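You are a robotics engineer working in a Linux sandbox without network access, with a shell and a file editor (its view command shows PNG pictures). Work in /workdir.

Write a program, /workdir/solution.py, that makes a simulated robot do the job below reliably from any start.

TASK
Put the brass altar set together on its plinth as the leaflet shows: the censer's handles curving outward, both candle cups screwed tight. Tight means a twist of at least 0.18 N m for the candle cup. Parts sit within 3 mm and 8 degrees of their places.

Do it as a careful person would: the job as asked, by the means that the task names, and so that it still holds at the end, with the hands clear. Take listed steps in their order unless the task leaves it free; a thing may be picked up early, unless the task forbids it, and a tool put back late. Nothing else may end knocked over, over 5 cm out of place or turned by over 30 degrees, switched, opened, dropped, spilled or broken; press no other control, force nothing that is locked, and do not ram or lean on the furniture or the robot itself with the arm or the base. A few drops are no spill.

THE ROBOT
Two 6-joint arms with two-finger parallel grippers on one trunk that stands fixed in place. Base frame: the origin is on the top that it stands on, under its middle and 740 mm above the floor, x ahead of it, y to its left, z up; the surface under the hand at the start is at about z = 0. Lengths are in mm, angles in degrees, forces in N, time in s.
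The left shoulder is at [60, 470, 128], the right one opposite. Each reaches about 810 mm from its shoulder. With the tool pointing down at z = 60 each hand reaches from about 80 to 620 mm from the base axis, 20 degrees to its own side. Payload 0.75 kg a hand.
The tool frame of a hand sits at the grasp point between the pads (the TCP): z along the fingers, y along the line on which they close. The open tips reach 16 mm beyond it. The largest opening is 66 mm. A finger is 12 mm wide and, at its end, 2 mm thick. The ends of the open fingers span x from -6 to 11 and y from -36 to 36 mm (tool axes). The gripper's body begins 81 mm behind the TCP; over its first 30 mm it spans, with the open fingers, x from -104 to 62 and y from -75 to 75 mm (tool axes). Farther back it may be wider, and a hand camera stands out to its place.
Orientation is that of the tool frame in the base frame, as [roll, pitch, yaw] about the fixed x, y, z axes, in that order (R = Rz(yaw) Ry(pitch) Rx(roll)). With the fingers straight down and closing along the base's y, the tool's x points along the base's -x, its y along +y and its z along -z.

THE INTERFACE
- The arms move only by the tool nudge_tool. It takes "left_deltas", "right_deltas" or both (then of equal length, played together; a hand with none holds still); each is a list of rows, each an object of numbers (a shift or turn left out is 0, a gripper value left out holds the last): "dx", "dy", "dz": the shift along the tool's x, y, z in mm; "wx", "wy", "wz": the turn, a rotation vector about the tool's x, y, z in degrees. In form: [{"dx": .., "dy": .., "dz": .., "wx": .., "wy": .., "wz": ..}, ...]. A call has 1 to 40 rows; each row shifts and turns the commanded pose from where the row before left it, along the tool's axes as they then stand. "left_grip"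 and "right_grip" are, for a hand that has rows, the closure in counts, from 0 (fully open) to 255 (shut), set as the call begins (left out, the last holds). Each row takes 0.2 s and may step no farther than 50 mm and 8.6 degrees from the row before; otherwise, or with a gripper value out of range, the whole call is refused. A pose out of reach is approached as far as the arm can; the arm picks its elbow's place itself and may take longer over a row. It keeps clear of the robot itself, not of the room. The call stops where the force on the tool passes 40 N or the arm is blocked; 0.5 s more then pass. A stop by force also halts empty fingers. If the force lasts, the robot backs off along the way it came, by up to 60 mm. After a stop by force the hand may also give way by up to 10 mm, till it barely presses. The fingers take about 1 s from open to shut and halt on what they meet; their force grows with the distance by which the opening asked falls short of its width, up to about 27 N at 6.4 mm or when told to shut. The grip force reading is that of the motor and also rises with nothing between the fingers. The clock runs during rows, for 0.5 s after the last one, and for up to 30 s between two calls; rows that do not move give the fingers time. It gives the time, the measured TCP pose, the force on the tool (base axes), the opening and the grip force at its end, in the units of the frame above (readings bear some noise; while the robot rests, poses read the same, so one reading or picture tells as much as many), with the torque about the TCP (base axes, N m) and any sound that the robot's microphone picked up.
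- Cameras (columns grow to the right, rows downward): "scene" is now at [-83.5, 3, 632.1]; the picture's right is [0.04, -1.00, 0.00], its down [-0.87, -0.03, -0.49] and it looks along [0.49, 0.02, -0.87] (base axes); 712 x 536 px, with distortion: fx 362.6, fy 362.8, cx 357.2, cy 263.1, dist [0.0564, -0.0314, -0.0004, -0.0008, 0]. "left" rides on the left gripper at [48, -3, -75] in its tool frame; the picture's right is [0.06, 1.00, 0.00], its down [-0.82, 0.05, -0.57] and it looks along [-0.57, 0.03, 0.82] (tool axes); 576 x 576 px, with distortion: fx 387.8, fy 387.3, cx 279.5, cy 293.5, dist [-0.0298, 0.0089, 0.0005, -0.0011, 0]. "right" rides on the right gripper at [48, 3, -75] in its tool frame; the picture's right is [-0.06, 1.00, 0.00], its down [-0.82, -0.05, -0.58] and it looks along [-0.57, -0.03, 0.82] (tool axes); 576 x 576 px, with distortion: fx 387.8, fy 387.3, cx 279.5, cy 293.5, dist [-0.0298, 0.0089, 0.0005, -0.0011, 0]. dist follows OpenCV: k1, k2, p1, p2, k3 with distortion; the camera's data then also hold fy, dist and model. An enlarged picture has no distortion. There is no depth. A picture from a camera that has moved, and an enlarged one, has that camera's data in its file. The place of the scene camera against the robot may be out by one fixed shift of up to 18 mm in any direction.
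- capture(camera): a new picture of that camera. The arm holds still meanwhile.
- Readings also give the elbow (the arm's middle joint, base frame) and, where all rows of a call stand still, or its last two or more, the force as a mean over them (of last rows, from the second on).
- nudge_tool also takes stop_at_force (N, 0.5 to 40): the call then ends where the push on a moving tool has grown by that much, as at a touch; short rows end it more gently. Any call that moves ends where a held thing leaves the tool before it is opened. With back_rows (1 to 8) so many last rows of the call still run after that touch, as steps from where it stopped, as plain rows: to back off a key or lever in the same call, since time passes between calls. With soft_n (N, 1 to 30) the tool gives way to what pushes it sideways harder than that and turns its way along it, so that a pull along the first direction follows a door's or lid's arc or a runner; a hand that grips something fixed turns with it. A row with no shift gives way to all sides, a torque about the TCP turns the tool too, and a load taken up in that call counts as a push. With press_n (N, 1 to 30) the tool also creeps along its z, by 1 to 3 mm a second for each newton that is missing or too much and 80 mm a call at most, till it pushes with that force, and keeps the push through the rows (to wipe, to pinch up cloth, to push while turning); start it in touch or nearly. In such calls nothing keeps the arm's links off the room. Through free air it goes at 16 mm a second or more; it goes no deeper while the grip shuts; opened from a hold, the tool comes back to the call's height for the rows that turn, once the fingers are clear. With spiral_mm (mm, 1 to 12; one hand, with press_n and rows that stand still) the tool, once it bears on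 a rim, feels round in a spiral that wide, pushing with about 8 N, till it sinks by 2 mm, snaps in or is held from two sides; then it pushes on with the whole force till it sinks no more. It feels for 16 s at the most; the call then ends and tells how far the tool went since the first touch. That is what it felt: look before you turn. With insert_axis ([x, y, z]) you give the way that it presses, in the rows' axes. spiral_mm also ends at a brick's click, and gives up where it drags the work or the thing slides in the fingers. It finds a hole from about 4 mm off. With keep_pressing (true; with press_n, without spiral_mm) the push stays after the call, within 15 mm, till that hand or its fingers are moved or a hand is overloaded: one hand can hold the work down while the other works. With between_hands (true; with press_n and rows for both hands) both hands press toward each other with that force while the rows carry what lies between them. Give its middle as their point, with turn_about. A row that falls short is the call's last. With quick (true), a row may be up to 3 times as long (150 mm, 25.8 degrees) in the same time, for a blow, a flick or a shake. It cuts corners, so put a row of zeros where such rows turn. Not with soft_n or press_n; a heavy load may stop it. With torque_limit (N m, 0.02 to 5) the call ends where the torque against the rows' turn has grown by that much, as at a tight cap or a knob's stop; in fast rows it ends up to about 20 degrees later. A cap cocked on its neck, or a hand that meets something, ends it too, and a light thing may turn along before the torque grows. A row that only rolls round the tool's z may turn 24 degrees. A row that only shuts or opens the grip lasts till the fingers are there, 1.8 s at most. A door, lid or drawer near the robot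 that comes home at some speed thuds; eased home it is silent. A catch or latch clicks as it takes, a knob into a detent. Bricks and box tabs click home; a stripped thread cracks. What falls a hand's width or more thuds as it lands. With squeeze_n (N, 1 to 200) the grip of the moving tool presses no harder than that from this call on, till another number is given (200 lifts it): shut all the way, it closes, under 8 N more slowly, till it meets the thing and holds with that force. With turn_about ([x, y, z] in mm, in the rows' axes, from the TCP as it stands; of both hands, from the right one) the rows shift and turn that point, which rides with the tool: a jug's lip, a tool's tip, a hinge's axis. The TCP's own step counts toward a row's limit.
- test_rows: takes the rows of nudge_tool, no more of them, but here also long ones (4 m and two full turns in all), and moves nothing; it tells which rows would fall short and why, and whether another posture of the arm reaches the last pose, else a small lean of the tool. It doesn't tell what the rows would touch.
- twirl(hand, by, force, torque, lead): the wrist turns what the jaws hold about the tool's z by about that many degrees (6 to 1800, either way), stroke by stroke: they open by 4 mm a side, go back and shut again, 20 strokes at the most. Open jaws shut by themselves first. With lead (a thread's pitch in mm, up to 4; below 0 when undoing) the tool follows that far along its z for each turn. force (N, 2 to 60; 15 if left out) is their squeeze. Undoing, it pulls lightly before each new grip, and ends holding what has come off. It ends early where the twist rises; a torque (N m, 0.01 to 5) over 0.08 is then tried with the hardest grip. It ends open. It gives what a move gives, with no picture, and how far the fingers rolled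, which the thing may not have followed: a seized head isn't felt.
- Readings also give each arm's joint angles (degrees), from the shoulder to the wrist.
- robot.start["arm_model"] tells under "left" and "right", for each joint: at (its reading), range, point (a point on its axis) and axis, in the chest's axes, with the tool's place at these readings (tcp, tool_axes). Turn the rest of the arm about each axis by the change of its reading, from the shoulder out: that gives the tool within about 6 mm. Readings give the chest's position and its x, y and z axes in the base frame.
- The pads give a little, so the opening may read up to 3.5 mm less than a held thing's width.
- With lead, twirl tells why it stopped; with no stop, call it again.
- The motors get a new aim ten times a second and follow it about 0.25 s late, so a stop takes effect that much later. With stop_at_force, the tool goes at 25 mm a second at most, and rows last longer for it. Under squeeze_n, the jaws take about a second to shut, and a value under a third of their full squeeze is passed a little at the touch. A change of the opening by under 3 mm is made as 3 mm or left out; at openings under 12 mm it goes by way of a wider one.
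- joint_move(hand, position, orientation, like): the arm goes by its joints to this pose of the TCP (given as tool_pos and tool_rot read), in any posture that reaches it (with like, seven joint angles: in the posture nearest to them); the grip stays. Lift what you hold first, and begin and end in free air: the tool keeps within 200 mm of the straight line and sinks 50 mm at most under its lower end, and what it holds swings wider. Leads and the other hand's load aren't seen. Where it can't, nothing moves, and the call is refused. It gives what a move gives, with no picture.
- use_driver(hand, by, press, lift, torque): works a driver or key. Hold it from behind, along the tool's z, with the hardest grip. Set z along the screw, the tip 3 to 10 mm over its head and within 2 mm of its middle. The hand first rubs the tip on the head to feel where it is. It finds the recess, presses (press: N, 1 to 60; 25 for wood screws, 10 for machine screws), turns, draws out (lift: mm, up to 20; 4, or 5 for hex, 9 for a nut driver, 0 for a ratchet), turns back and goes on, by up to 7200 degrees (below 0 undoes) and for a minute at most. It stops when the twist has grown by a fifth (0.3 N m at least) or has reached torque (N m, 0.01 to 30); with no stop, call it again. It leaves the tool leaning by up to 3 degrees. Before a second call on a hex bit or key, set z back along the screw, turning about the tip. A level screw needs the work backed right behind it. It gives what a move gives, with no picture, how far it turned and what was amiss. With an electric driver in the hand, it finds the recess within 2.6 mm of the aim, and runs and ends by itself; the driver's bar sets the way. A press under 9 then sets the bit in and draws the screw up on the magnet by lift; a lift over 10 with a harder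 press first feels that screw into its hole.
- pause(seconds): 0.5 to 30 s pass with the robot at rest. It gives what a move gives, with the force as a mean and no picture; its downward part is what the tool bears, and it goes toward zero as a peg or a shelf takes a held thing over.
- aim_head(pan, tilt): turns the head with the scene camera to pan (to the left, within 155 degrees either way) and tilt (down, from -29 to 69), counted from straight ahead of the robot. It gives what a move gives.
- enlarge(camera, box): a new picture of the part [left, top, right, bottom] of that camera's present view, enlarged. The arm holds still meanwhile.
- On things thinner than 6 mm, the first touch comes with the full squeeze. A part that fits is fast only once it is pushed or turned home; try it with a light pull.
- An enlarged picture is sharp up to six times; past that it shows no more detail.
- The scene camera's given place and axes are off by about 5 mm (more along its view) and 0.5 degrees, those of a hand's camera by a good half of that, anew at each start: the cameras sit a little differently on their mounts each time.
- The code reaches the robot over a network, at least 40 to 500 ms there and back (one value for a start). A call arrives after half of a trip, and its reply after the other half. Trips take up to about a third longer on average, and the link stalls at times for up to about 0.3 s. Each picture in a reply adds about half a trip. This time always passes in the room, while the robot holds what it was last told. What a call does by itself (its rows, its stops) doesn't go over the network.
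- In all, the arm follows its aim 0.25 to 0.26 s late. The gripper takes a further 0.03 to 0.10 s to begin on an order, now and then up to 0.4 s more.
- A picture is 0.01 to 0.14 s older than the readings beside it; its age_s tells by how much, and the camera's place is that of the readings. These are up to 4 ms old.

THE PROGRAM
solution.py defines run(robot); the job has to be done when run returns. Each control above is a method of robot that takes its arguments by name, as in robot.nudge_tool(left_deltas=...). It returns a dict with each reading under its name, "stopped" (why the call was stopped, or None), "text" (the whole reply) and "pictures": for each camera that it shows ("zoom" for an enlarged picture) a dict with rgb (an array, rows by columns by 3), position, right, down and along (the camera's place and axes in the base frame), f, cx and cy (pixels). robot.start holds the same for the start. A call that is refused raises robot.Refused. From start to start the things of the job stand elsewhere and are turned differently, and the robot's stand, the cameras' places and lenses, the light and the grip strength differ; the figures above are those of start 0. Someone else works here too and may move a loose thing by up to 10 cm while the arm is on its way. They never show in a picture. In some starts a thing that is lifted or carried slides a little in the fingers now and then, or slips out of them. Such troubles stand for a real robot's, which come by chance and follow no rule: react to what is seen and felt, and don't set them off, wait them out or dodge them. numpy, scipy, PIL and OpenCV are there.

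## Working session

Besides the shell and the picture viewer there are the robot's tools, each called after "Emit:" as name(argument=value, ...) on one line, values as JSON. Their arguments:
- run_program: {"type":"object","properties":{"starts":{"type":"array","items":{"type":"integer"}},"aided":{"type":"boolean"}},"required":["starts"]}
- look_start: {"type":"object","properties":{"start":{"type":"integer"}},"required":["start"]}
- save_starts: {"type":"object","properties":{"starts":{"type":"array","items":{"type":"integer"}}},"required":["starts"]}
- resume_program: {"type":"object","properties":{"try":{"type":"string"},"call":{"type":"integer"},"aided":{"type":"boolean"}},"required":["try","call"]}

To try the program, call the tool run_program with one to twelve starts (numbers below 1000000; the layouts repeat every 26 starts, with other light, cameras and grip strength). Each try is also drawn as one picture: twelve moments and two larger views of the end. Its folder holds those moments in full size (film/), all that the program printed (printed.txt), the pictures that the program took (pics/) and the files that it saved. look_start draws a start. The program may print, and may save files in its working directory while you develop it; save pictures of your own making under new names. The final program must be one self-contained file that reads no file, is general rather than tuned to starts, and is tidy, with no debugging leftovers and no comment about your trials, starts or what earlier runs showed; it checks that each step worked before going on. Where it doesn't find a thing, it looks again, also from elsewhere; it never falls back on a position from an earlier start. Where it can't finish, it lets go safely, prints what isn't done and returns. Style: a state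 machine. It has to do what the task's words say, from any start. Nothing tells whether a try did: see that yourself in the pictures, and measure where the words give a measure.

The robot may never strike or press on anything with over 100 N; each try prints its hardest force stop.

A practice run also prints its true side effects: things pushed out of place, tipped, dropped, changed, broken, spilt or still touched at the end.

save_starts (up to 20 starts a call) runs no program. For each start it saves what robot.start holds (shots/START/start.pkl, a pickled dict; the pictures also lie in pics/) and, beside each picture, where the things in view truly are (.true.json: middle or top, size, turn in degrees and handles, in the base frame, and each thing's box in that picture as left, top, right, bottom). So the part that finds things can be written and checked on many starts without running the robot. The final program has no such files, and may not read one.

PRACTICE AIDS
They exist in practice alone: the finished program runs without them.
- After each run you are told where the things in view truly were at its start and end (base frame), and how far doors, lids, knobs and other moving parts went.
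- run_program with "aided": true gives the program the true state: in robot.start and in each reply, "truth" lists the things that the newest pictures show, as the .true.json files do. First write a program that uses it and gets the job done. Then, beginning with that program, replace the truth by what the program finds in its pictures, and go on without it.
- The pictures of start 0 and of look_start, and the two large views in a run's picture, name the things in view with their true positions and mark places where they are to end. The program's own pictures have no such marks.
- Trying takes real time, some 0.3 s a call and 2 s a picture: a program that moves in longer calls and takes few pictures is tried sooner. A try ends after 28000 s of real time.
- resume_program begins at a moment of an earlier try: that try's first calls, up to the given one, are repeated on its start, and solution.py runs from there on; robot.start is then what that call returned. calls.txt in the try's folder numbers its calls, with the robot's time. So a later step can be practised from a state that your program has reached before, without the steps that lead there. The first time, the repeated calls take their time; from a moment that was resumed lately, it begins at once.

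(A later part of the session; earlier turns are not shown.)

```bash
cd /workdir; cat src/a_geometry.py src/b_shapes.py
```

```text
import copy
import itertools
from collections import namedtuple
from contextlib import suppress
from functools import cached_property

import cv2
import numpy as np
from scipy.spatial import KDTree
from scipy.spatial.transform import Rotation


# ---------------------------------------------------------------- poses (mm, degrees)

UP = np.array([0.0, 0.0, 1.0])


def rot(vector):
    """The rotation matrix of a rotation vector."""
    return cv2.Rodrigues(np.radians(np.asarray(vector, float)))[0]


def rotvec(R):
    return np.degrees(Rotation.from_matrix(R).as_rotvec())


def spin(axis, angle):
    """The pose, or poses, turned by the angle about x, y or z."""
    angle = np.radians(angle)
    T = np.zeros(np.shape(angle) + (4, 4))
    i = "xyz".index(axis)
    j, k = (i + 1) % 3, (i + 2) % 3
    T[..., i, i] = T[..., 3, 3] = 1
    T[..., j, j] = T[..., k, k] = np.cos(angle)
    T[..., k, j] = np.sin(angle)
    T[..., j, k] = -T[..., k, j]
    return T


def pose(R=np.eye(3), p=(0, 0, 0)):
    T = np.zeros(np.broadcast_shapes(np.shape(R)[:-2], np.shape(p)[:-1]) + (4, 4))
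    T[..., :3, :3], T[..., :3, 3], T[..., 3, 3] = R, p, 1
    return T


def shift(x=0.0, y=0.0, z=0.0):
    return pose(p=np.stack(np.broadcast_arrays(x, y, z), axis=-1))


def inverse(T):
    R = np.swapaxes(T[..., :3, :3], -1, -2)
    return pose(R, -(R @ T[..., :3, 3:])[..., 0])


def apply(T, points):
    return np.asarray(points) @ T[:3, :3].T + T[:3, 3]


def from_twist(twist):
    return pose(rot(twist[3:]), twist[:3])


def to_twist(T):
    return np.concatenate([T[..., :3, 3], rotvec(T[..., :3, :3])], axis=-1)


def blend(A, B, f):
    """The pose at fraction f of the straight way from A to B."""
    turn = rotvec(A[:3, :3].T @ B[:3, :3])
    return pose(A[:3, :3] @ rot(turn * f), A[:3, 3] + (B[:3, 3] - A[:3, 3]) * f)


def gap(A, B):
    """The distance and the angle between poses."""
    cosine = (np.sum(A[..., :3, :3] * B[..., :3, :3], axis=(-1, -2)) - 1) / 2
    return np.linalg.norm(A[..., :3, 3] - B[..., :3, 3], axis=-1), np.degrees(np.arccos(np.clip(cosine, -1, 1)))


def unit(v):
    v = np.asarray(v, float)
    return v / np.maximum(np.linalg.norm(v, axis=-1, keepdims=True), 1e-12)


def angle_between(a, b):
    return np.degrees(np.arccos(np.clip(np.sum(unit(a) * unit(b), axis=-1), -1, 1)))


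def swing(a, b):
    """The smallest rotation that turns direction a into direction b."""
    return rot(unit(np.cross(a, b)) * angle_between(a, b))


def heading(v):
    return np.degrees(np.arctan2(v[..., 1], v[..., 0]))


def orthonormal(R):
    U, _, Vt = np.linalg.svd(R)
    return U @ Vt


# ---------------------------------------------------------------- meshes

def skin(rings):
    """A closed solid through rings of equally many points, anticlockwise seen from above."""
    rings = np.asarray(rings, float)
    count, n = rings.shape[:2]
    faces = []
    for k in range(count - 1):
        for i in range(n):
            a, b = k * n + i, k * n + (i + 1) % n
            faces += [(a, b, b + n), (a, b + n, a + n)]
    last = (count - 1) * n
    for i in range(1, n - 1):
        faces += [(0, i + 1, i), (last, last + i, last + i + 1)]
    return rings.reshape(-1, 3), np.array(faces)


def stack(sections):
    """A solid through rectangles given as (z, x from, x to, y from, y to)."""
    return skin([[(x1, y1, z), (x0, y1, z), (x0, y0, z), (x1, y0, z)] for z, x0, x1, y0, y1 in sections])


def loft(sections, x=0.0):
    """A solid through rectangles given as (length, width, z), centred at x."""
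    return stack([(z, x - a / 2, x + a / 2, -b / 2, b / 2) for a, b, z in sections])


def slab(length, width, height, radius):
    """A box with rounded edges."""
    arc = np.radians(np.linspace(0, 90, 5))
    around = np.concatenate([arc + k * np.pi / 2 for k in range(4)])
    corners = np.repeat([(1, 1), (-1, 1), (-1, -1), (1, -1)], len(arc), axis=0) * (np.array([length, width]) / 2 - radius)
    lower = [(radius * max(np.sin(a), 0.05), radius * (1 - np.cos(a))) for a in arc]
    profile = lower + [(r, height - z) for r, z in lower[::-1]]
    return skin([np.c_[corners + r * np.c_[np.cos(around), np.sin(around)], np.full(len(around), z)] for r, z in profile])


def lathe(profile, segments=24):
    """A turned solid whose profile is given as (radius, z)."""
    t = np.arange(segments) * 2 * np.pi / segments
    return skin([np.c_[r * np.cos(t), r * np.sin(t), np.full(segments, z)] for r, z in profile])


def tube(profile, segments=24):
    """A turned solid with a bore: its profile is a closed loop."""
    vertices, faces = lathe(profile + profile[:1], segments)
    count = len(profile) * segments
    return vertices[:count], faces[:2 * count] % count


def bent_bar(sides, thickness):
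    """A flat bar in the xz plane through pairs of (outer, inner) points."""
    h = thickness / 2
    return skin([[(a[0], h, a[1]), (b[0], h, b[1]), (b[0], -h, b[1]), (a[0], -h, a[1])] for a, b in sides])


class Mesh:
    """Solids of one material, with what is needed to draw them and to keep clear of them."""

    def __init__(self, material, *solids, spacing=3.0):
        self.material, self.spacing = material, spacing
        offsets = np.cumsum([0] + [len(v) for v, _ in solids])
        self.vertices = np.vstack([v for v, _ in solids])
        self.faces = np.vstack([f + o for (_, f), o in zip(solids, offsets)])
        a, b, c = self.vertices[self.faces.T]
        self.normals = unit(np.cross(b - a, c - a))
        owners = {}
        for k, face in enumerate(self.faces.tolist()):
            for i, j in zip(face, face[1:] + face[:1]):
                owners.setdefault((min(i, j), max(i, j)), []).append(k)
        edges, sides = np.array(list(owners)), np.array(list(owners.values()))
        bend = np.sum(self.normals[sides[:, 0]] * self.normals[sides[:, 1]], axis=1)
        keep = bend < 0.9999
        self.edges, self.sides, self.creased = edges[keep], sides[keep], bend[keep] < 0.88
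        self.low, self.high = self.vertices.min(0), self.vertices.max(0)
        self.middle = (self.low + self.high) / 2
        self.radius = np.linalg.norm(self.vertices - self.middle, axis=1).max()

    @cached_property
    def cloud(self):
        """Points that cover the surface about a spacing apart."""
        points = []
        for corners in self.vertices[self.faces]:
            lengths = np.linalg.norm(corners - np.roll(corners, 1, axis=0), axis=1)
            a, b, tip = np.roll(corners, 1 - lengths.argmin(), axis=0)
            u, v = (np.linspace(0, 1, int(1.5 * n / self.spacing) + 2) for n in (lengths.min(), lengths.max()))
            base = a + (b - a) * u[:, None]
            points.append((base + (tip - base) * v[:, None, None]).reshape(-1, 3))
        points = np.vstack(points)
        return points[np.unique(np.floor(points / self.spacing), axis=0, return_index=True)[1]]

    @cached_property
    def sparse(self):
        return self.cloud[::1 + len(self.cloud) // 400]
from a_geometry import *


# ---------------------------------------------------------------- the gripper

FULL_OPENING = 66.0
FINGERTIP = 16.0
PINCH = np.array([2.5, 0.0, 10.0])
# Sections of a finger, with y counted from its pad, and the boxes of the hand, as (z, x, x, y, y).
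FINGER_SECTIONS = np.array([(-72, -19, 19, 6, 26), (-52, -27, 28, 5.5, 26), (-32, -19.5, 17.3, 4.7, 23),
                            (-5, -9.7, 12, 2, 11), (FINGERTIP, -2.1, 7.9, 0, 1.5)])
HAND_BOXES = np.array([[(z, x0, x1, -y, y) for z in span] for span, x0, x1, y in [
    ((-105, -72), -20, 20, 75), ((-135, -80), -42, 32, 35), ((-95, -68), 36, 63, 16),
    ((-143, -91), -119, -40, 26), ((-200, -135), -36, 36, 36)]], float)
BOTH_FINGERS = FINGER_SECTIONS, FINGER_SECTIONS[:, [0, 1, 2, 4, 3]] * (1, 1, 1, -1, -1)
FINGER_ROOTS = [Mesh("black", stack(sections[:3]), spacing=5) for sections in BOTH_FINGERS]
FINGER_ENDS = [Mesh("black", stack(sections[2:])) for sections in BOTH_FINGERS]
HAND = Mesh("black", *map(stack, HAND_BOXES), spacing=8)


def opening_for(width):
    return min(width + 14, FULL_OPENING)


def finger_distances(points, closed, opened):
    """How far points in tool axes lie from the room that the fingers sweep between two openings."""
    x, y, z = points[..., 0], np.abs(points[..., 1]), points[..., 2]
    x0, x1, y0, y1 = (np.interp(z, FINGER_SECTIONS[:, 0], column) for column in FINGER_SECTIONS.T[1:])
    return box_distances(np.maximum(x0 - x, x - x1), np.maximum(closed / 2 + y0 - y, y - opened / 2 - y1),
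                         np.maximum(FINGER_SECTIONS[0, 0] - z, z - FINGERTIP))


def hand_distances(points):
    """How far points in tool axes lie from the gripper's body."""
    x, y, z = points[..., 0], np.abs(points[..., 1]), points[..., 2]
    return np.min([box_distances(np.maximum(x0 - x, x - x1), y - y1, np.maximum(z0 - z, z - z1))
                   for (z0, x0, x1, _, y1), (z1, *_) in HAND_BOXES], axis=0)


def box_distances(*beyond):
    """The signed distance from a box, given how far a point lies beyond its faces on each axis."""
    return np.sqrt(sum(np.maximum(d, 0) ** 2 for d in beyond)) + np.minimum(np.max(beyond, axis=0), 0)


# ---------------------------------------------------------------- the things on the table

FRAME_PITCH = 135.0
LUG_PITCH = 59.25


def plinth_frame(x, length):
    return loft([(length + 11.3, 63.3, 24), (length + 11.3, 63.3, 30), (length + 4.2, 56.2, 30),
                 (length + 1.2, 53.2, 28.5), (length + 1.2, 53.2, 24.01)], x)


def socket(x, outer, bottom, top, inner, depth):
    return loft([(outer, outer, bottom), (outer, outer, top), (inner + 2.4, inner + 2.4, top),
                 (inner, inner, top - 1.2), (inner, inner, top - depth)], x)


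# Where and along which line the fingers close, on what width, at what cost, and how far their tips pass the point.
Pinch = namedtuple("Pinch", "point closing width cost overlap", defaults=(0, 6))
Grasps = namedtuple("Grasps", "poses widths costs")
Handovers = namedtuple("Handovers", "gives takes turns costs")
X_AXIS, Y_AXIS = (1, 0, 0), (0, 1, 0)
UPRIGHT, UPSIDE_DOWN = np.eye(4), spin("y", 180)


class Kind:
    """A kind of thing: its shape, its symmetry, where it can be pinched and how it can lie."""

    def __init__(self, name, count, mesh, symmetry, pinches=(), steady=(UPRIGHT,), fallen=()):
        self.name, self.count, self.mesh, self.pinches = name, count, mesh, pinches
        self.round = symmetry is None
        self.copies = spin("z", np.linspace(0, 360, symmetry or 24, endpoint=False))
        tumbled = [spin("y", tilt) @ spin("z", turn) for tilt in np.arange(1, 11) * 18 for turn in np.linspace(
            0, 360 / len(self.copies), 1 + int(15 * np.sin(np.radians(tilt)) / len(self.copies)), endpoint=False)]
        self.steady, self.fallen, self.tumbled = ([self.settled(T) for T in rests] for rests in (steady, fallen, tumbled))

    def settled(self, T):
        """The thing turned as in T and lying on the table with its middle over the origin."""
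        x, y, _ = apply(T, self.mesh.middle)
        return shift(-x, -y, -apply(T, self.mesh.vertices)[:, 2].min()) @ T

    @cached_property
    def grasps(self):
        """The tool poses, in the part's frame, that the open hand can reach and at which only the pads touch it."""
        found = []
        for pinch, side, angle in itertools.product(self.pinches, (1, -1), range(0, 360, 10)):
            y = side * unit(pinch.closing)
            z = rot(y * angle) @ unit(np.cross(y, np.cross(y, UP)))
            T = pose(np.array([np.cross(y, z), y, z]).T, pinch.point) @ shift(-PINCH[0], 0, pinch.overlap - FINGERTIP)
            points, opened = apply(inverse(T), self.mesh.cloud), opening_for(pinch.width)
            if (finger_distances(points, pinch.width, pinch.width).min() > -0.3 and hand_distances(points).min() > 10
                    and all(finger_distances(points + back * UP, opened, opened).min() > 2.5 for back in (10, 25, 45))):
                found.append((T, pinch.width, pinch.cost))
        return Grasps(*map(np.array, zip(*found)))

    @cached_property
    def handovers(self):
        """Pairs of grasps, the second from above, that two hands can have at once, with the part's turn between."""
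        poses, widths, costs = self.grasps
        turns = spin("z", [90, 270]) if self.round else self.copies
        found = []
        gives, takes = np.flatnonzero(costs < 1), np.flatnonzero((costs < 1) & (poses[:, 2, 2] < -0.8))
        for give, take, turn in itertools.product(gives, takes, turns):
            T = inverse(poses[take]) @ inverse(turn) @ poses[give]
            if abs(T[1, 1]) < 0.1 and T[2, 2] < 0.2 and (give + take) % 2 == 0:
                fingers = np.vstack([mesh.cloud + (0, sign * y / 2, 0) for y in (widths[give], opening_for(widths[give]))
                                     for mesh, sign in zip(FINGER_ENDS + FINGER_ROOTS, (1, -1, 1, -1))])
                fingers, hand = apply(T, fingers[::3]), apply(T, HAND.cloud[::3])
                room = finger_distances(np.vstack([fingers, hand]), widths[take], opening_for(widths[take])).min()
                if room > 5 and min(hand_distances(hand).min() - 15, hand_distances(fingers).min()) > 15:
                    found.append((give, take, turn, 5 / room))
        return Handovers(*map(np.array, zip(*found))) if found else None


PLINTH = Kind("plinth", 1, Mesh(
    "red wood", slab(370, 110, 24, 5), plinth_frame(-FRAME_PITCH, 52), plinth_frame(0, 72),
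    plinth_frame(FRAME_PITCH, 52), spacing=4), 2)

BLOCK = Kind("handle block", 1, Mesh(
    "light wood", slab(110, 50, 10, 1), *(socket(x, 20.4, 10, 24, 9.9, 13) for x in (-28.2, 28.2))), 2)

LEAFLET = Kind("leaflet", 1, Mesh(
    "paper", stack([(0, -213, 213, -96, 96), (265, -213, 213, -76, -72)]), spacing=12), 1)

FOOT = Kind("candlestick foot", 2, Mesh(
    "brass", loft([(52, 52, 0), (52, 52, 16)]), lathe([(24, 16), (21.6, 21), (10.6, 26.8), (9, 33.5)], 32),
    lathe([(2.9, 33.5), (2.9, 107.5), (1.9, 109)], 16)),
    4, [Pinch((0, 0, 48), Y_AXIS, 6), Pinch((0, 0, 48), (1, 1, 0), 6, 0.1)],
    [UPRIGHT], [spin("y", 90), spin("y", 104.6)])

STAND = Kind("censer stand", 1, Mesh(
    "brass", loft([(72, 52, 0), (72, 52, 15.7), (48.2, 36.3, 26), (48.2, 36.3, 38), (40.2, 28.2, 38), (37.2, 25.2, 36.5),
                   (37.2, 25.2, 26)])),
    2, [Pinch((0, 0, 33), Y_AXIS, 36), Pinch((0, 0, 33), X_AXIS, 48, 0.3), Pinch((0, 0, 8), Y_AXIS, 52, 0.9)],
    [UPRIGHT], [UPSIDE_DOWN, spin("x", 90), spin("y", 90)])

BOWL = Kind("censer bowl", 1, Mesh(
    "brass", loft([(36, 24, 0), (36, 24, 12), (48, 36, 12), (83, 51.6, 23.5), (94.3, 56.2, 36.3), (94.3, 56.2, 72),
                   (90.2, 52.1, 72), (90.2, 52.1, 36)]),
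    *(socket(x, 16.1, 34.4, 54, 9.7, 16) for x in (-LUG_PITCH, LUG_PITCH)),
    *(loft([(5, 12, 34.4), (5, 12, 53.5)], x) for x in (-49.3, 49.3))),
    2, [Pinch((0, 0, 58), Y_AXIS, 56), Pinch((0, 0, 6), X_AXIS, 36, 0.5, 4), Pinch((0, 8, 5), X_AXIS, 36, 0.8, 4),
        Pinch((0, -8, 5), X_AXIS, 36, 0.8, 4)],
    [UPRIGHT], [UPSIDE_DOWN, spin("x", 59.6), spin("x", 79.8)])

LID = Kind("censer lid", 1, Mesh(
    "brass", loft([(88, 49, 0), (88, 49, 6), (96, 57.8, 6), (96, 57.8, 8.9), (59, 35.6, 23.2), (22, 20.4, 29.1)]),
    lathe([(5.9, 29.1), (5.9, 35.2), (9.4, 39.1), (9.6, 48), (0.9, 60.4)])),
    2, [Pinch((0, 0, 44), rot(UP * a) @ Y_AXIS, 19) for a in (0, 45, 90, 135)] + [Pinch((0, 0, 2), Y_AXIS, 49, 0.5, 3)],
    [UPRIGHT], [spin("x", 151), spin("y", 133)])

HANDLE = Kind("censer handle", 2, Mesh(
    "brass", loft([(9, 9, 0), (9, 9, 16)]),
    bent_bar([((5.7, 16), (-5.7, 16)), ((5.9, 46), (-5.7, 49)), ((18.8, 60.1), (10.5, 67)),
              ((26.1, 60.5), (25.2, 67.9))], 11.6)),
    1, [Pinch((0, 0, 26), X_AXIS, 11.5, overlap=4), Pinch((4, 0, 53), Y_AXIS, 12), Pinch((0, 0, 38), X_AXIS, 11.5, 1, 4),
        Pinch((0, 0, 7), X_AXIS, 9, 1.5, 3), Pinch((7.8, 0, 56), (0.73, 0, -0.68), 10.8, 1.5, 2.5)],
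    [spin("x", 90), spin("x", -90)], [spin("y", -90), spin("y", 70.4)])

STEM = Kind("candlestick stem", 2, Mesh(
    "brass", tube([(4.55, 0), (10.6, 0), (10.25, 4.2), (8, 8), (11.8, 18), (12.8, 28), (11.8, 38), (8, 48),
                   (10.25, 51.8), (10.6, 56), (4.55, 56), (3.5, 55), (3.5, 1)])),
    None, [Pinch((0, 0, 29), Y_AXIS, 25.3)],
    [UPRIGHT], [spin("y", 94)])

DISH = Kind("drip dish", 2, Mesh(
    "brass", tube([(4.5, 0), (16, 0), (29, 5.9), (29, 16), (26.4, 16), (26.4, 7.4), (3.5, 7.9), (3.5, 1)], 40)),
    None, [Pinch((0, 0, 11), Y_AXIS, 58), Pinch((0, 0, 9), Y_AXIS, 58, 0.5, 4.5)],
    [UPRIGHT], [UPSIDE_DOWN])

CUP = Kind("candle cup", 2, Mesh(
    "brass", lathe([(3.2, 12), (3.2, 1.1), (4.3, 0), (8.8, 0), (8.8, 13), (13.15, 18), (13.15, 36),
                    (10.15, 36), (10.15, 20)])),
    None, [Pinch((0, 0, 26), Y_AXIS, 26.6)],
    [spin("y", 76), UPRIGHT], [UPSIDE_DOWN, spin("y", 90)])

# A place takes one part of a kind. Its seat is given in the frame of the place that bears it
# (None for the plinth), and the part enters it from above over the given depth.
Place = namedtuple("Place", "kind bearer seat depth")
PLACES = {
    "first foot": Place(FOOT, None, shift(-FRAME_PITCH, 0, 24), 6),
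    "second foot": Place(FOOT, None, shift(FRAME_PITCH, 0, 24), 6),
    "stand": Place(STAND, None, shift(z=24), 6),
    "bowl": Place(BOWL, "stand", shift(z=26), 12),
    "lid": Place(LID, "bowl", shift(z=66), 6),
    "first handle": Place(HANDLE, "bowl", shift(-LUG_PITCH, 0, 38) @ spin("z", 180), 16),
    "second handle": Place(HANDLE, "bowl", shift(LUG_PITCH, 0, 38), 16),
    "first stem": Place(STEM, "first foot", shift(z=33.5), 75.5),
    "second stem": Place(STEM, "second foot", shift(z=33.5), 75.5),
    "first dish": Place(DISH, "first foot", shift(z=89.5), 19.5),
    "second dish": Place(DISH, "second foot", shift(z=89.5), 19.5),
    "first cup": Place(CUP, "first foot", shift(z=100.4), 8.6),
    "second cup": Place(CUP, "second foot", shift(z=100.4), 8.6),
}
# A cup's seat is where its thread begins; screwed tight, it sits this much lower.
THREAD = 2.9
PARTS = [FOOT, STAND, BOWL, LID, HANDLE, STEM, DISH, CUP]
```

```bash
cd /workdir; cat src/c_vision.py
```

```text
from b_shapes import *


# ---------------------------------------------------------------- frames and how well they are known

class Frame:
    """A pose relative to a parent frame."""

    size = 6

    def __init__(self, T, parent=None):
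        self.T, self.parent = T, parent

    def move(self, step):
        self.T = self.T @ from_twist(step)

    def levers(self):
        """The twists of the frame that a unit step in each of its unknowns brings about."""
        return np.eye(6)

    def chain(self):
        return [self] + (self.parent.chain() if self.parent else [])

    @property
    def world(self):
        return self.parent.world @ self.T if self.parent else self.T


class Body(Frame):
    """A frame with a shape."""

    def __init__(self, mesh, T, parent=None):
        super().__init__(T, parent)
        self.mesh = mesh

    @property
    def middle(self):
        return apply(self.world, self.mesh.middle)


class Belief:
    """The joint uncertainty of all frames that pictures can correct."""

    def __init__(self):
        self.slots, self.covariance = {}, np.zeros((0, 0))

    def reset(self, frame, sigma, axes=None):
        """Starts the frame's uncertainty anew."""
        if frame not in self.slots:
            self.slots[frame] = np.arange(frame.size) + len(self.covariance)
            self.covariance = np.pad(self.covariance, (0, frame.size))
        slot = self.slots[frame]
        self.covariance[slot, :] = self.covariance[:, slot] = 0
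        self.loosen(frame, sigma, axes)

    def loosen(self, frame, sigma, axes=None):
        """Adds uncertainty: mm along and degrees about the axes of a pose in the world, or the frame's own."""
        spread = np.diag(np.asarray(sigma, float))
        if axes is not None:
            T = inverse(frame.world) @ axes
            R, swept = T[:3, :3], np.radians(np.cross(T[:3, 3], T[:3, :3].T)).T
            spread = np.block([[R, swept], [np.zeros((3, 3)), R]]) @ spread
        self.covariance[np.ix_(self.slots[frame], self.slots[frame])] += spread @ spread.T

    def fade(self, frame, keep, sigma):
        """Keeps only a share of what is known of a frame that wanders about its parent."""
        frame.T = from_twist(to_twist(frame.T) * keep)
        self.covariance[self.slots[frame], :] *= keep
        self.covariance[:, self.slots[frame]] *= keep
        self.loosen(frame, np.sqrt(1 - keep ** 2) * np.asarray(sigma))

    def forget(self, frame):
        kept = np.setdiff1d(np.arange(len(self.covariance)), self.slots.pop(frame))
        self.covariance = self.covariance[np.ix_(kept, kept)]
        self.slots = {other: np.searchsorted(kept, slot) for other, slot in self.slots.items()}

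    def move(self, step):
        for frame, slot in self.slots.items():
            frame.move(step[slot])

    def save(self):
        return dict(self.slots), self.covariance.copy(), [dict(vars(frame)) for frame in self.slots]

    def restore(self, saved):
        self.slots, self.covariance = dict(saved[0]), saved[1].copy()
        for frame, state in zip(self.slots, saved[2]):
            vars(frame).update(state)

    def levers(self, body, camera, points, slopes):
        """How the unknowns move points of a body, relative to a camera, along the given directions."""
        J = np.zeros((len(points), len(self.covariance)))
        carrying, viewing = body.chain(), camera.chain()
        for frame in set(carrying) ^ set(viewing):
            if frame in self.slots:
                T = frame.world
                turning = np.radians(np.cross(points - T[:3, 3], slopes))
                J[:, self.slots[frame]] = np.c_[slopes @ T[:3, :3], turning @ T[:3, :3]] @ frame.levers()
                J[:, self.slots[frame]] *= 1 if frame in carrying else -1
        return J

    def doubt(self, body, other):
        """How far a body may be from where it is taken to be, relative to another frame."""
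        J = self.levers(body, other, np.tile(body.middle, (3, 1)), np.eye(3))
        return np.sqrt(np.linalg.eigvalsh(J @ self.covariance @ J.T)[-1])


# ---------------------------------------------------------------- pictures

TABLE = np.array([(-130, -680), (730, 680)])


def on_table(points, border=0):
    """Which points lie over the part of the table on which things can be."""
    return np.all((points[..., :2] > TABLE[0] + border) & (points[..., :2] < TABLE[1] - border), axis=-1)


def camera_pose(picture):
    axes = np.array([picture["right"], picture["down"], picture["along"]], float).T
    return pose(orthonormal(axes), picture["position"])


def lens_matrix(picture):
    return np.array([[picture["f"], 0, picture["cx"]], [0, picture.get("fy", picture["f"]), picture["cy"]], [0, 0, 1.0]])


class View:
    """An undistorted picture, the camera that took it and the frame from which it was taken."""

    def __init__(self, picture, camera):
        K = lens_matrix(picture)
        self.camera = self.frame = camera
        self.focal, self.centre = K.diagonal()[:2], K[:2, 2]
        rgb = np.ascontiguousarray(picture["rgb"], np.uint8)
        self.size = np.array(rgb.shape[1::-1])
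        if picture.get("dist") is not None:
            maps = cv2.initUndistortRectifyMap(K, np.asarray(picture["dist"], float), None, K,
                                               rgb.shape[1::-1], cv2.CV_32FC1)
            rgb = cv2.remap(rgb, *maps, cv2.INTER_CUBIC, borderMode=cv2.BORDER_REPLICATE)
        self.rgb = cv2.GaussianBlur(rgb.astype(np.float32), (0, 0), 0.6)

    def pixels(self, points):
        """Pixels of points given in the camera's frame."""
        return points[..., :2] / np.maximum(points[..., 2:], 1.0) * self.focal + self.centre

    def project(self, points):
        return self.pixels(apply(inverse(self.frame.world), points))

    def scale(self, point):
        """Pixels to the millimetre at a point."""
        return self.focal[0] / max(apply(inverse(self.frame.world), point)[2], 1.0)

    def rays(self, pixels):
        flat = (np.asarray(pixels, float) - self.centre) / self.focal
        return np.concatenate([flat, np.ones(flat.shape[:-1] + (1,))], axis=-1)

    def on_level(self, pixels, z):
        """Where the lines of sight through the pixels reach the height z."""
        T = self.frame.world
        d = self.rays(pixels) @ T[:3, :3].T
        return T[:3, 3] + d * (z - T[2, 3]) / np.minimum(d[..., 2:], -1e-3)

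    def holds(self, pixels, border=0):
        return np.all((pixels >= border) & (pixels <= self.size - 1 - border), axis=-1)

    def shows(self, body):
        """Whether a fair part of a body, or a large patch of it, lies in the picture."""
        points = apply(inverse(self.frame.world) @ body.world, body.mesh.sparse)
        share = np.mean(self.holds(self.pixels(points)) & (points[:, 2] > 20))
        return share > min(0.5, (25 / body.mesh.radius) ** 2)

    def sample(self, pixels):
        return cv2.remap(self.rgb, pixels.astype(np.float32), None, cv2.INTER_LINEAR, borderMode=cv2.BORDER_REPLICATE)

    @cached_property
    def tones(self):
        """For each material a map from -1 to 1 of how much a pixel looks like it."""
        logs = np.log(np.maximum(self.rgb, 0) + 12)
        red, yellow = logs[..., 0] - logs[..., 1], logs[..., 1] - logs[..., 2]
        columns, rows = np.mgrid[4:self.size[0]:8, 4:self.size[1]:8].reshape(2, -1)
        table = on_table(self.on_level(np.c_[columns, rows], 0)) & (red + yellow < -0.2)[rows, columns]
        if table.sum() > 100:
            red = red - np.median(red[rows, columns][table]) - 0.21
            yellow = yellow - np.median(yellow[rows, columns][table]) - 0.17
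        brass = (yellow - 0.6 * red - 0.27) / 0.12
        glare = np.minimum((self.rgb[..., :2].min(2) - 225) / 30, np.maximum(self.rgb @ (0, 1, -1) - 30, 10) / 25)
        maps = {"brass": np.maximum(brass, glare.astype(np.float32)),
                "red wood": np.minimum(red - 0.17, red - yellow - 0.12) / 0.1,
                "light wood": np.minimum(np.minimum(red - 0.08, yellow - 0.12), 0.15 - np.abs(yellow - red - 0.03)) / 0.06,
                "grey": (0.22 - np.abs(red + yellow - 0.11)) / 0.1,
                "paper": np.minimum((0.3 - np.abs(red + yellow - 0.11)) / 0.1, logs.mean(2) * 3 - 12.5)}
        return {material: np.clip(tone, -1, 1) for material, tone in maps.items()}

    def cast(self, bodies, pixels):
        """For each pixel the index of the nearest body (-1 for none) and its depth."""
        rays = self.rays(pixels).astype(np.float32)
        nearness, index = np.full(len(rays), 1e-6, np.float32), np.full(len(rays), -1)
        to_camera = inverse(self.frame.world)
        for k, body in enumerate(bodies):
            vertices = apply(to_camera @ body.world, body.mesh.vertices)
            if vertices[:, 2].max() < 1:
                continue
            outline = self.pixels(vertices)
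            near = np.flatnonzero(np.all((pixels >= outline.min(0)) & (pixels <= outline.max(0)), axis=1))
            if not len(near):
                continue
            a, b, c = vertices[body.mesh.faces.T]
            planes = np.array([np.cross(b, c), np.cross(c, a), np.cross(a, b)])
            volume = np.sum(planes[0] * a, axis=1)
            front = volume < -1e-3
            if not front.any():
                continue
            planes = (planes[:, front] / volume[front, None]).astype(np.float32)
            u, v, w = planes @ rays[near].T
            found = ((u + v + w) * (np.minimum(np.minimum(u, v), w) >= 0)).max(0)
            nearer = found > nearness[near]
            nearness[near[nearer]], index[near[nearer]] = found[nearer], k
        return index, 1 / nearness

    def paint(self, canvas, mesh, T, value, zoom=1.0, corner=(0, 0)):
        """Fills the silhouette of a mesh on a canvas that shows the picture, zoomed, from a corner on."""
        T = inverse(self.frame.world) @ T
        vertices = apply(T, mesh.vertices)
        front = np.sum((mesh.normals @ T[:3, :3].T) * vertices[mesh.faces[:, 0]], axis=1) < 0
        faces = mesh.faces[front & (vertices[mesh.faces, 2].min(1) > 10)]
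        pixels = (self.pixels(vertices) + 0.5) * zoom - 0.5 - corner
        for triangle in np.round(np.clip(pixels, -3e4, 3e4) * 8).astype(np.int32)[faces]:
            cv2.fillConvexPoly(canvas, triangle, value, cv2.LINE_8, 3)

    def hiding(self, body, bodies):
        """The bodies that may cover the given one or be taken for it."""
        eye = self.frame.world[:3, 3]
        distance = np.linalg.norm(body.middle - eye)
        return [other for other in bodies if other is not body and (
            other.mesh.material == body.mesh.material
            or other.mesh.material in ("black", "brass") and np.linalg.norm(other.middle - eye) < distance + 20)]


class Camera(Frame):
    """The frame of one of the robot's cameras, and its pictures."""

    def __init__(self, robot, name, T, parent):
        super().__init__(T, parent)
        self.robot, self.name = robot, name
        lens = robot.start["pictures"][name]
        self.matrix, self.distortion = lens_matrix(lens), np.asarray(lens.get("dist", np.zeros(5)), float)
        self.resolution = np.array(lens["rgb"].shape[1::-1])

    def view(self):
        return View(self.robot.capture(camera=self.name)["pictures"][self.name], self)

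    def closeup(self, point, radius):
        """An enlarged view of what lies within a radius of a point."""
        seen = np.maximum(apply(inverse(self.world), point), (-np.inf, -np.inf, 1.0))
        flat = np.clip(seen / seen[2], -1.2, 1.2)
        middle = cv2.projectPoints(flat[None], np.zeros(3), np.zeros(3), self.matrix, self.distortion)[0].ravel()
        half = np.clip(radius * self.matrix[0, 0] * np.linalg.norm(flat) / seen[2], 48, self.resolution.min() / 2 - 1)
        middle = np.clip(middle, half, self.resolution - half)
        box = [int(v) for v in np.r_[middle - half, middle + half]]
        return View(self.robot.enlarge(camera=self.name, box=box)["pictures"]["zoom"], self)


class Evidence:
    """A view's tone of one material, zoomed, and without an opinion where certain bodies are."""

    def __init__(self, view, material, hiding, zoom):
        self.view, self.zoom = view, zoom
        self.tone = cv2.resize(view.tones[material], None, fx=zoom, fy=zoom, interpolation=cv2.INTER_AREA)
        hidden = np.zeros(self.tone.shape, np.uint8)
        for body in hiding:
            view.paint(hidden, body.mesh, body.world, 1, zoom)
        self.tone[cv2.dilate(hidden, np.ones((3, 3))) > 0] = 0

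    def blobs(self, least):
        """The pixels, in the view, of each patch on the table that is larger than so many square millimetres."""
        count, labels = cv2.connectedComponents((self.tone > 0.45).astype(np.uint8))
        blobs = []
        for label in np.flatnonzero(np.bincount(labels.ravel())[1:] > 5) + 1:
            pixels = (np.argwhere(labels == label)[:, ::-1] + 0.5) / self.zoom - 0.5
            point = self.view.on_level(pixels.mean(0), 20)
            if on_table(point) and len(pixels) > least * (self.view.scale(point) * self.zoom) ** 2:
                blobs.append(pixels)
        return sorted(blobs, key=len, reverse=True)

    def match(self, mesh, T, window):
        """Slides a silhouette about by up to so many pixels: its best score, 2 at most, and its offset there."""
        window = int(window * self.zoom) + 1
        pixels = self.view.project(apply(T, mesh.vertices)) * self.zoom
        low, high = (np.clip(p, -window, np.array(self.tone.shape[::-1]) + window).astype(int)
                     for p in (pixels.min(0), pixels.max(0)))
        corner, size = low - 5, high - low + 11
        inside = np.zeros(size[::-1], np.uint8)
        self.view.paint(inside, mesh, T, 1, self.zoom, corner)
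        if not inside.any():
            return 0.0, np.zeros(2)
        ring = cv2.dilate(inside, np.ones((7, 7))) - inside
        template = (inside / inside.sum() - ring / max(ring.sum(), 1)).astype(np.float32)
        patch = cv2.warpAffine(self.tone, np.c_[np.eye(2), window - corner], tuple(map(int, size + 2 * window)))
        _, score, _, best = cv2.minMaxLoc(cv2.matchTemplate(patch, template, cv2.TM_CCORR))
        return score, (np.array(best) - window) / self.zoom


# ---------------------------------------------------------------- fitting shapes to pictures

# The mix of the logarithms of red, green and blue by which a material stands out from the others.
STANDS_OUT = {"brass": (0, 1, -1), "red wood": (1, -1, 0), "light wood": (1, 0, -1), "paper": (1, 0, -0.5),
              "black": (-0.3, -0.25, -0.25)}
# Rounded, varnished edges mirror the table, which blurs the outline by so many millimetres.
OUTLINE_BLUR = {"red wood": 0.6, "light wood": 0.4}
Marks = namedtuple("Marks", "view body points normals targets weights outline found")


def edge_samples(view, body, bodies, spacing=5.0):
    """Visible points on a body's edges, their normals in the picture, and which of them are outline."""
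    mesh = body.mesh
    T = inverse(view.frame.world) @ body.world
    vertices = apply(T, mesh.vertices)
    front = (np.sum((mesh.normals @ T[:3, :3].T) * vertices[mesh.faces[:, 0]], axis=1) < 0)[mesh.sides]
    drawn = (front[:, 0] != front[:, 1]) | (mesh.creased & front.all(1))
    edges = mesh.edges[drawn & (vertices[mesh.edges, 2].min(1) > 15)]
    ends = view.pixels(vertices[edges])
    lengths = np.linalg.norm(ends[:, 1] - ends[:, 0], axis=1)
    total = np.cumsum(lengths)
    places = np.arange(spacing / 2, lengths.sum(), max(spacing, lengths.sum() / 1200))
    k = np.searchsorted(total, places)
    along = 1 - (total[k] - places) / lengths[k]
    a, b = vertices[edges[k].T]
    points = a + (b - a) * (along * a[:, 2] / (along * a[:, 2] + (1 - along) * b[:, 2]))[:, None]
    normals = unit(ends[k, 1] - ends[k, 0])[:, ::-1] * (1, -1)
    inside = view.holds(view.pixels(points), 5)
    points, normals = points[inside], normals[inside]
    pixels = view.pixels(points)
    index, depth = view.cast(bodies, np.vstack([pixels, pixels + 1.5 * normals, pixels - 1.5 * normals]))
    index, depth = index.reshape(3, -1), depth.reshape(3, -1)
    alike = np.array([other.mesh.material in (mesh.material, "black") for other in bodies] + [False])[index[1:]]
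    mine = index[1:] == bodies.index(body)
    covered = (~mine & (depth[1:] < points[:, 2] - 4)).any(0)
    visible = (depth[0] > points[:, 2] - 0.7) & mine.any(0) & ~covered
    normals = np.where((alike[0] & ~alike[1])[:, None], -normals, normals)
    return apply(inverse(T), points[visible]), normals[visible], (alike[0] != alike[1])[visible]


def agreed_offsets(strength, offsets, normals, reach):
    """The offsets along the normals that come from the one shift which lays most edges on steps."""
    line = np.linspace(-reach, reach, 2 * int(min(2 * reach, 12)) + 1)
    shifts = np.stack(np.meshgrid(line, line), axis=-1).reshape(-1, 2)
    columns = np.clip(np.round((normals @ shifts.T - offsets[0]) * 2), 0, len(offsets) - 1).astype(int)
    scores = np.take_along_axis(strength, columns, axis=1).sum(0)
    return normals @ shifts[np.argmax(scores * (1 - 0.15 * np.sum(shifts ** 2, axis=1) / reach ** 2))]


def find_edges(view, body, samples, reach):
    """Looks along the normals of a body's edges for the matching steps in the picture."""
    points, normals, outline = samples
    if not len(points):
        return None
    material, scale = body.mesh.material, view.scale(apply(body.world, points.mean(0)))
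    pixels = view.project(apply(body.world, points))
    steps = np.arange(-np.ceil(reach) - 4, np.ceil(reach) + 4.1, 0.5)
    line = pixels[:, None] + normals[:, None] * steps[:, None]
    tangent = (normals[:, ::-1] * (1, -1))[:, None]
    colours = sum(view.sample(line + tangent * t) for t in (-1.5, 0, 1.5)) / 3
    logs = np.log(colours + 12)
    ratio = logs @ np.array(STANDS_OUT[material], np.float32)
    drop = (ratio[:, :-6] - ratio[:, 6:]) / 0.22
    change = np.linalg.norm(logs[:, :-4] - logs[:, 4:], axis=2)[:, 1:-1] / 0.22
    strength = np.maximum(np.where(outline[:, None], drop, change), 0)
    offsets = steps[3:-3]
    blur = 0.4 ** 2 + (scale * np.where(outline, OUTLINE_BLUR.get(material, 0.15), 0.15)) ** 2
    trust = np.where(outline, 1.0, 0.4) / blur
    apart = offsets - agreed_offsets(np.sqrt(strength) * np.sqrt(trust[:, None]), offsets, normals, reach)[:, None]
    peak = np.zeros(strength.shape, bool)
    peak[:, 1:-1] = (strength[:, 1:-1] >= strength[:, :-2]) & (strength[:, 1:-1] > strength[:, 2:])
    window = np.where(outline, np.maximum(0.7 * reach, 4 * np.sqrt(blur)), 2.0)[:, None]
    score = np.tanh(strength / 1.5) * np.exp(-0.5 * (apart / window) ** 2) * peak * (np.abs(apart) <= window)
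    best, rows = score.argmax(1), np.arange(len(points))
    found = (score[rows, best] > 0) & (strength[rows, best] > 0.55)

    # The edge lies where the colour changes fastest; a parabola gives the fraction of a pixel.
    patch = colours[rows[:, None], np.clip(best[:, None] + 3 + np.arange(-5, 6), 0, len(steps) - 1)]
    slope = np.einsum("nkc,nc->nk", patch[:, 2:] - patch[:, :-2], unit(patch[:, 8] - patch[:, 2]))
    top = slope[:, 2:-2].argmax(1) + 2
    before, middle, after = (slope[rows, top + d] for d in (-1, 0, 1))
    fraction = np.clip(0.5 * (before - after) / np.minimum(before - 2 * middle + after, -1e-6), -1, 1)
    offset = offsets[best] + 0.5 * (top - 4 + fraction)

    # Neighbouring points share their errors, so the outline and the inner edges count as a limited number of them.
    weights = found * np.tanh(strength[rows, best] / 1.5) * (outline | (reach < 10 and material != "black"))
    weights *= trust / (1 + np.where(outline, weights[outline].sum(), weights[~outline].sum()) / 30)
    return Marks(view, body, points, normals, pixels + normals * offset[:, None], weights, outline, found)


def misses(marks):
    """How far, in pixels, each edge point lies from the step that was found for it."""
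    return np.sum((marks.view.project(apply(marks.body.world, marks.points)) - marks.targets) * marks.normals, axis=1)


class Fit:
    """Corrects a belief until the edges of bodies match the views: each sighting is a view and a body."""

    def __init__(self, belief, sightings, bodies, reach=None):
        self.belief = belief
        self.prior = np.linalg.inv(belief.covariance)
        self.moved = np.zeros(len(self.prior))
        reach = reach or self.align(sightings, bodies)
        for reach in [r for r in (30, 20, 12, 7, 4, 3, 2.5) if r <= reach]:
            marks = (find_edges(view, body, edge_samples(view, body, bodies), reach) for view, body in sightings)
            self.marks = [m for m in marks if m]
            for tolerance in (reach, reach * 0.6, reach * 0.45):
                information = self.adjust(tolerance)

        # A correction that is far larger than expected may be a mistake, so later pictures are left free to undo it.
        self.surprise = np.sqrt(self.moved @ self.prior @ self.moved)
        suspicion = 0.5 - 8 / max(self.surprise, 4) ** 2
        belief.covariance = np.linalg.inv(information) + suspicion * np.outer(self.moved, self.moved)

    def move(self, step):
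        self.belief.move(step)
        self.moved += step

    def levers(self, view, body, points, directions):
        """How many pixels the unknowns move points of a body along directions in the picture."""
        camera, points = view.frame.world, apply(body.world, points)
        seen = apply(inverse(camera), points)
        slopes = directions * view.focal / np.maximum(seen[:, 2:], 20)
        slopes = np.c_[slopes, -np.sum(slopes * seen[:, :2], axis=1) / np.maximum(seen[:, 2], 20)]
        return self.belief.levers(body, view.frame, points, slopes @ camera[:3, :3].T)

    def align(self, sightings, bodies):
        """Slides uncertain bodies onto their colours, and tells how far their edges may still be out."""
        covariance = self.belief.covariance.copy()

        def spread(view, body, point):
            J = self.levers(view, body, np.array([point, point]), np.eye(2))
            return J, J @ covariance @ J.T

        for view, body in sightings:
            J, S = spread(view, body, body.mesh.middle)
            window = 3.5 * np.sqrt(np.linalg.eigvalsh(S)[-1])
            if window > 10 and body.mesh.material in view.tones:
                size = body.mesh.radius * view.scale(body.middle)
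                evidence = Evidence(view, body.mesh.material, view.hiding(body, bodies), min(1.0, 60 / size))
                score, offset = evidence.match(body.mesh, body.world, min(window, 200))
                if score > 0.4:
                    gain = covariance @ J.T @ np.linalg.inv(S + np.eye(2) * (1.5 + 0.02 * size) ** 2)
                    self.move(gain @ offset)
                    covariance -= gain @ J @ covariance
        variances = [np.trace(spread(view, body, corner)[1]) for view, body in sightings
                     for corner in (body.mesh.low, body.mesh.high)]
        return max(7, 3 * np.sqrt(max(variances, default=0)))

    def adjust(self, tolerance):
        """One robust least-squares step."""
        information, pull = self.prior.copy(), self.prior @ self.moved
        for marks in self.marks:
            J = self.levers(marks.view, marks.body, marks.points, marks.normals)
            used = np.flatnonzero(J.any(0))
            J, miss = J[:, used], misses(marks)
            weights = marks.weights / (1 + (miss / tolerance) ** 2) ** 2
            information[np.ix_(used, used)] += J.T @ (J * weights[:, None])
            pull[used] += J.T @ (miss * weights)
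        self.move(-np.linalg.solve(information, pull))
        return information

    def agreement(self, body=None, view=None, outline=True):
        """The share of outline points, or of inner ones, that the pictures bear out, and how many there are."""
        hits = count = 0
        for marks in self.marks:
            if body in (None, marks.body) and view in (None, marks.view):
                blur = OUTLINE_BLUR.get(marks.body.mesh.material, 0.15) * marks.view.scale(marks.body.middle)
                chosen = marks.outline == outline
                hits += np.sum(chosen & marks.found & (np.abs(misses(marks)) < 1 + 2 * blur))
                count += np.sum(chosen)
        return hits / max(count, 1), count
```

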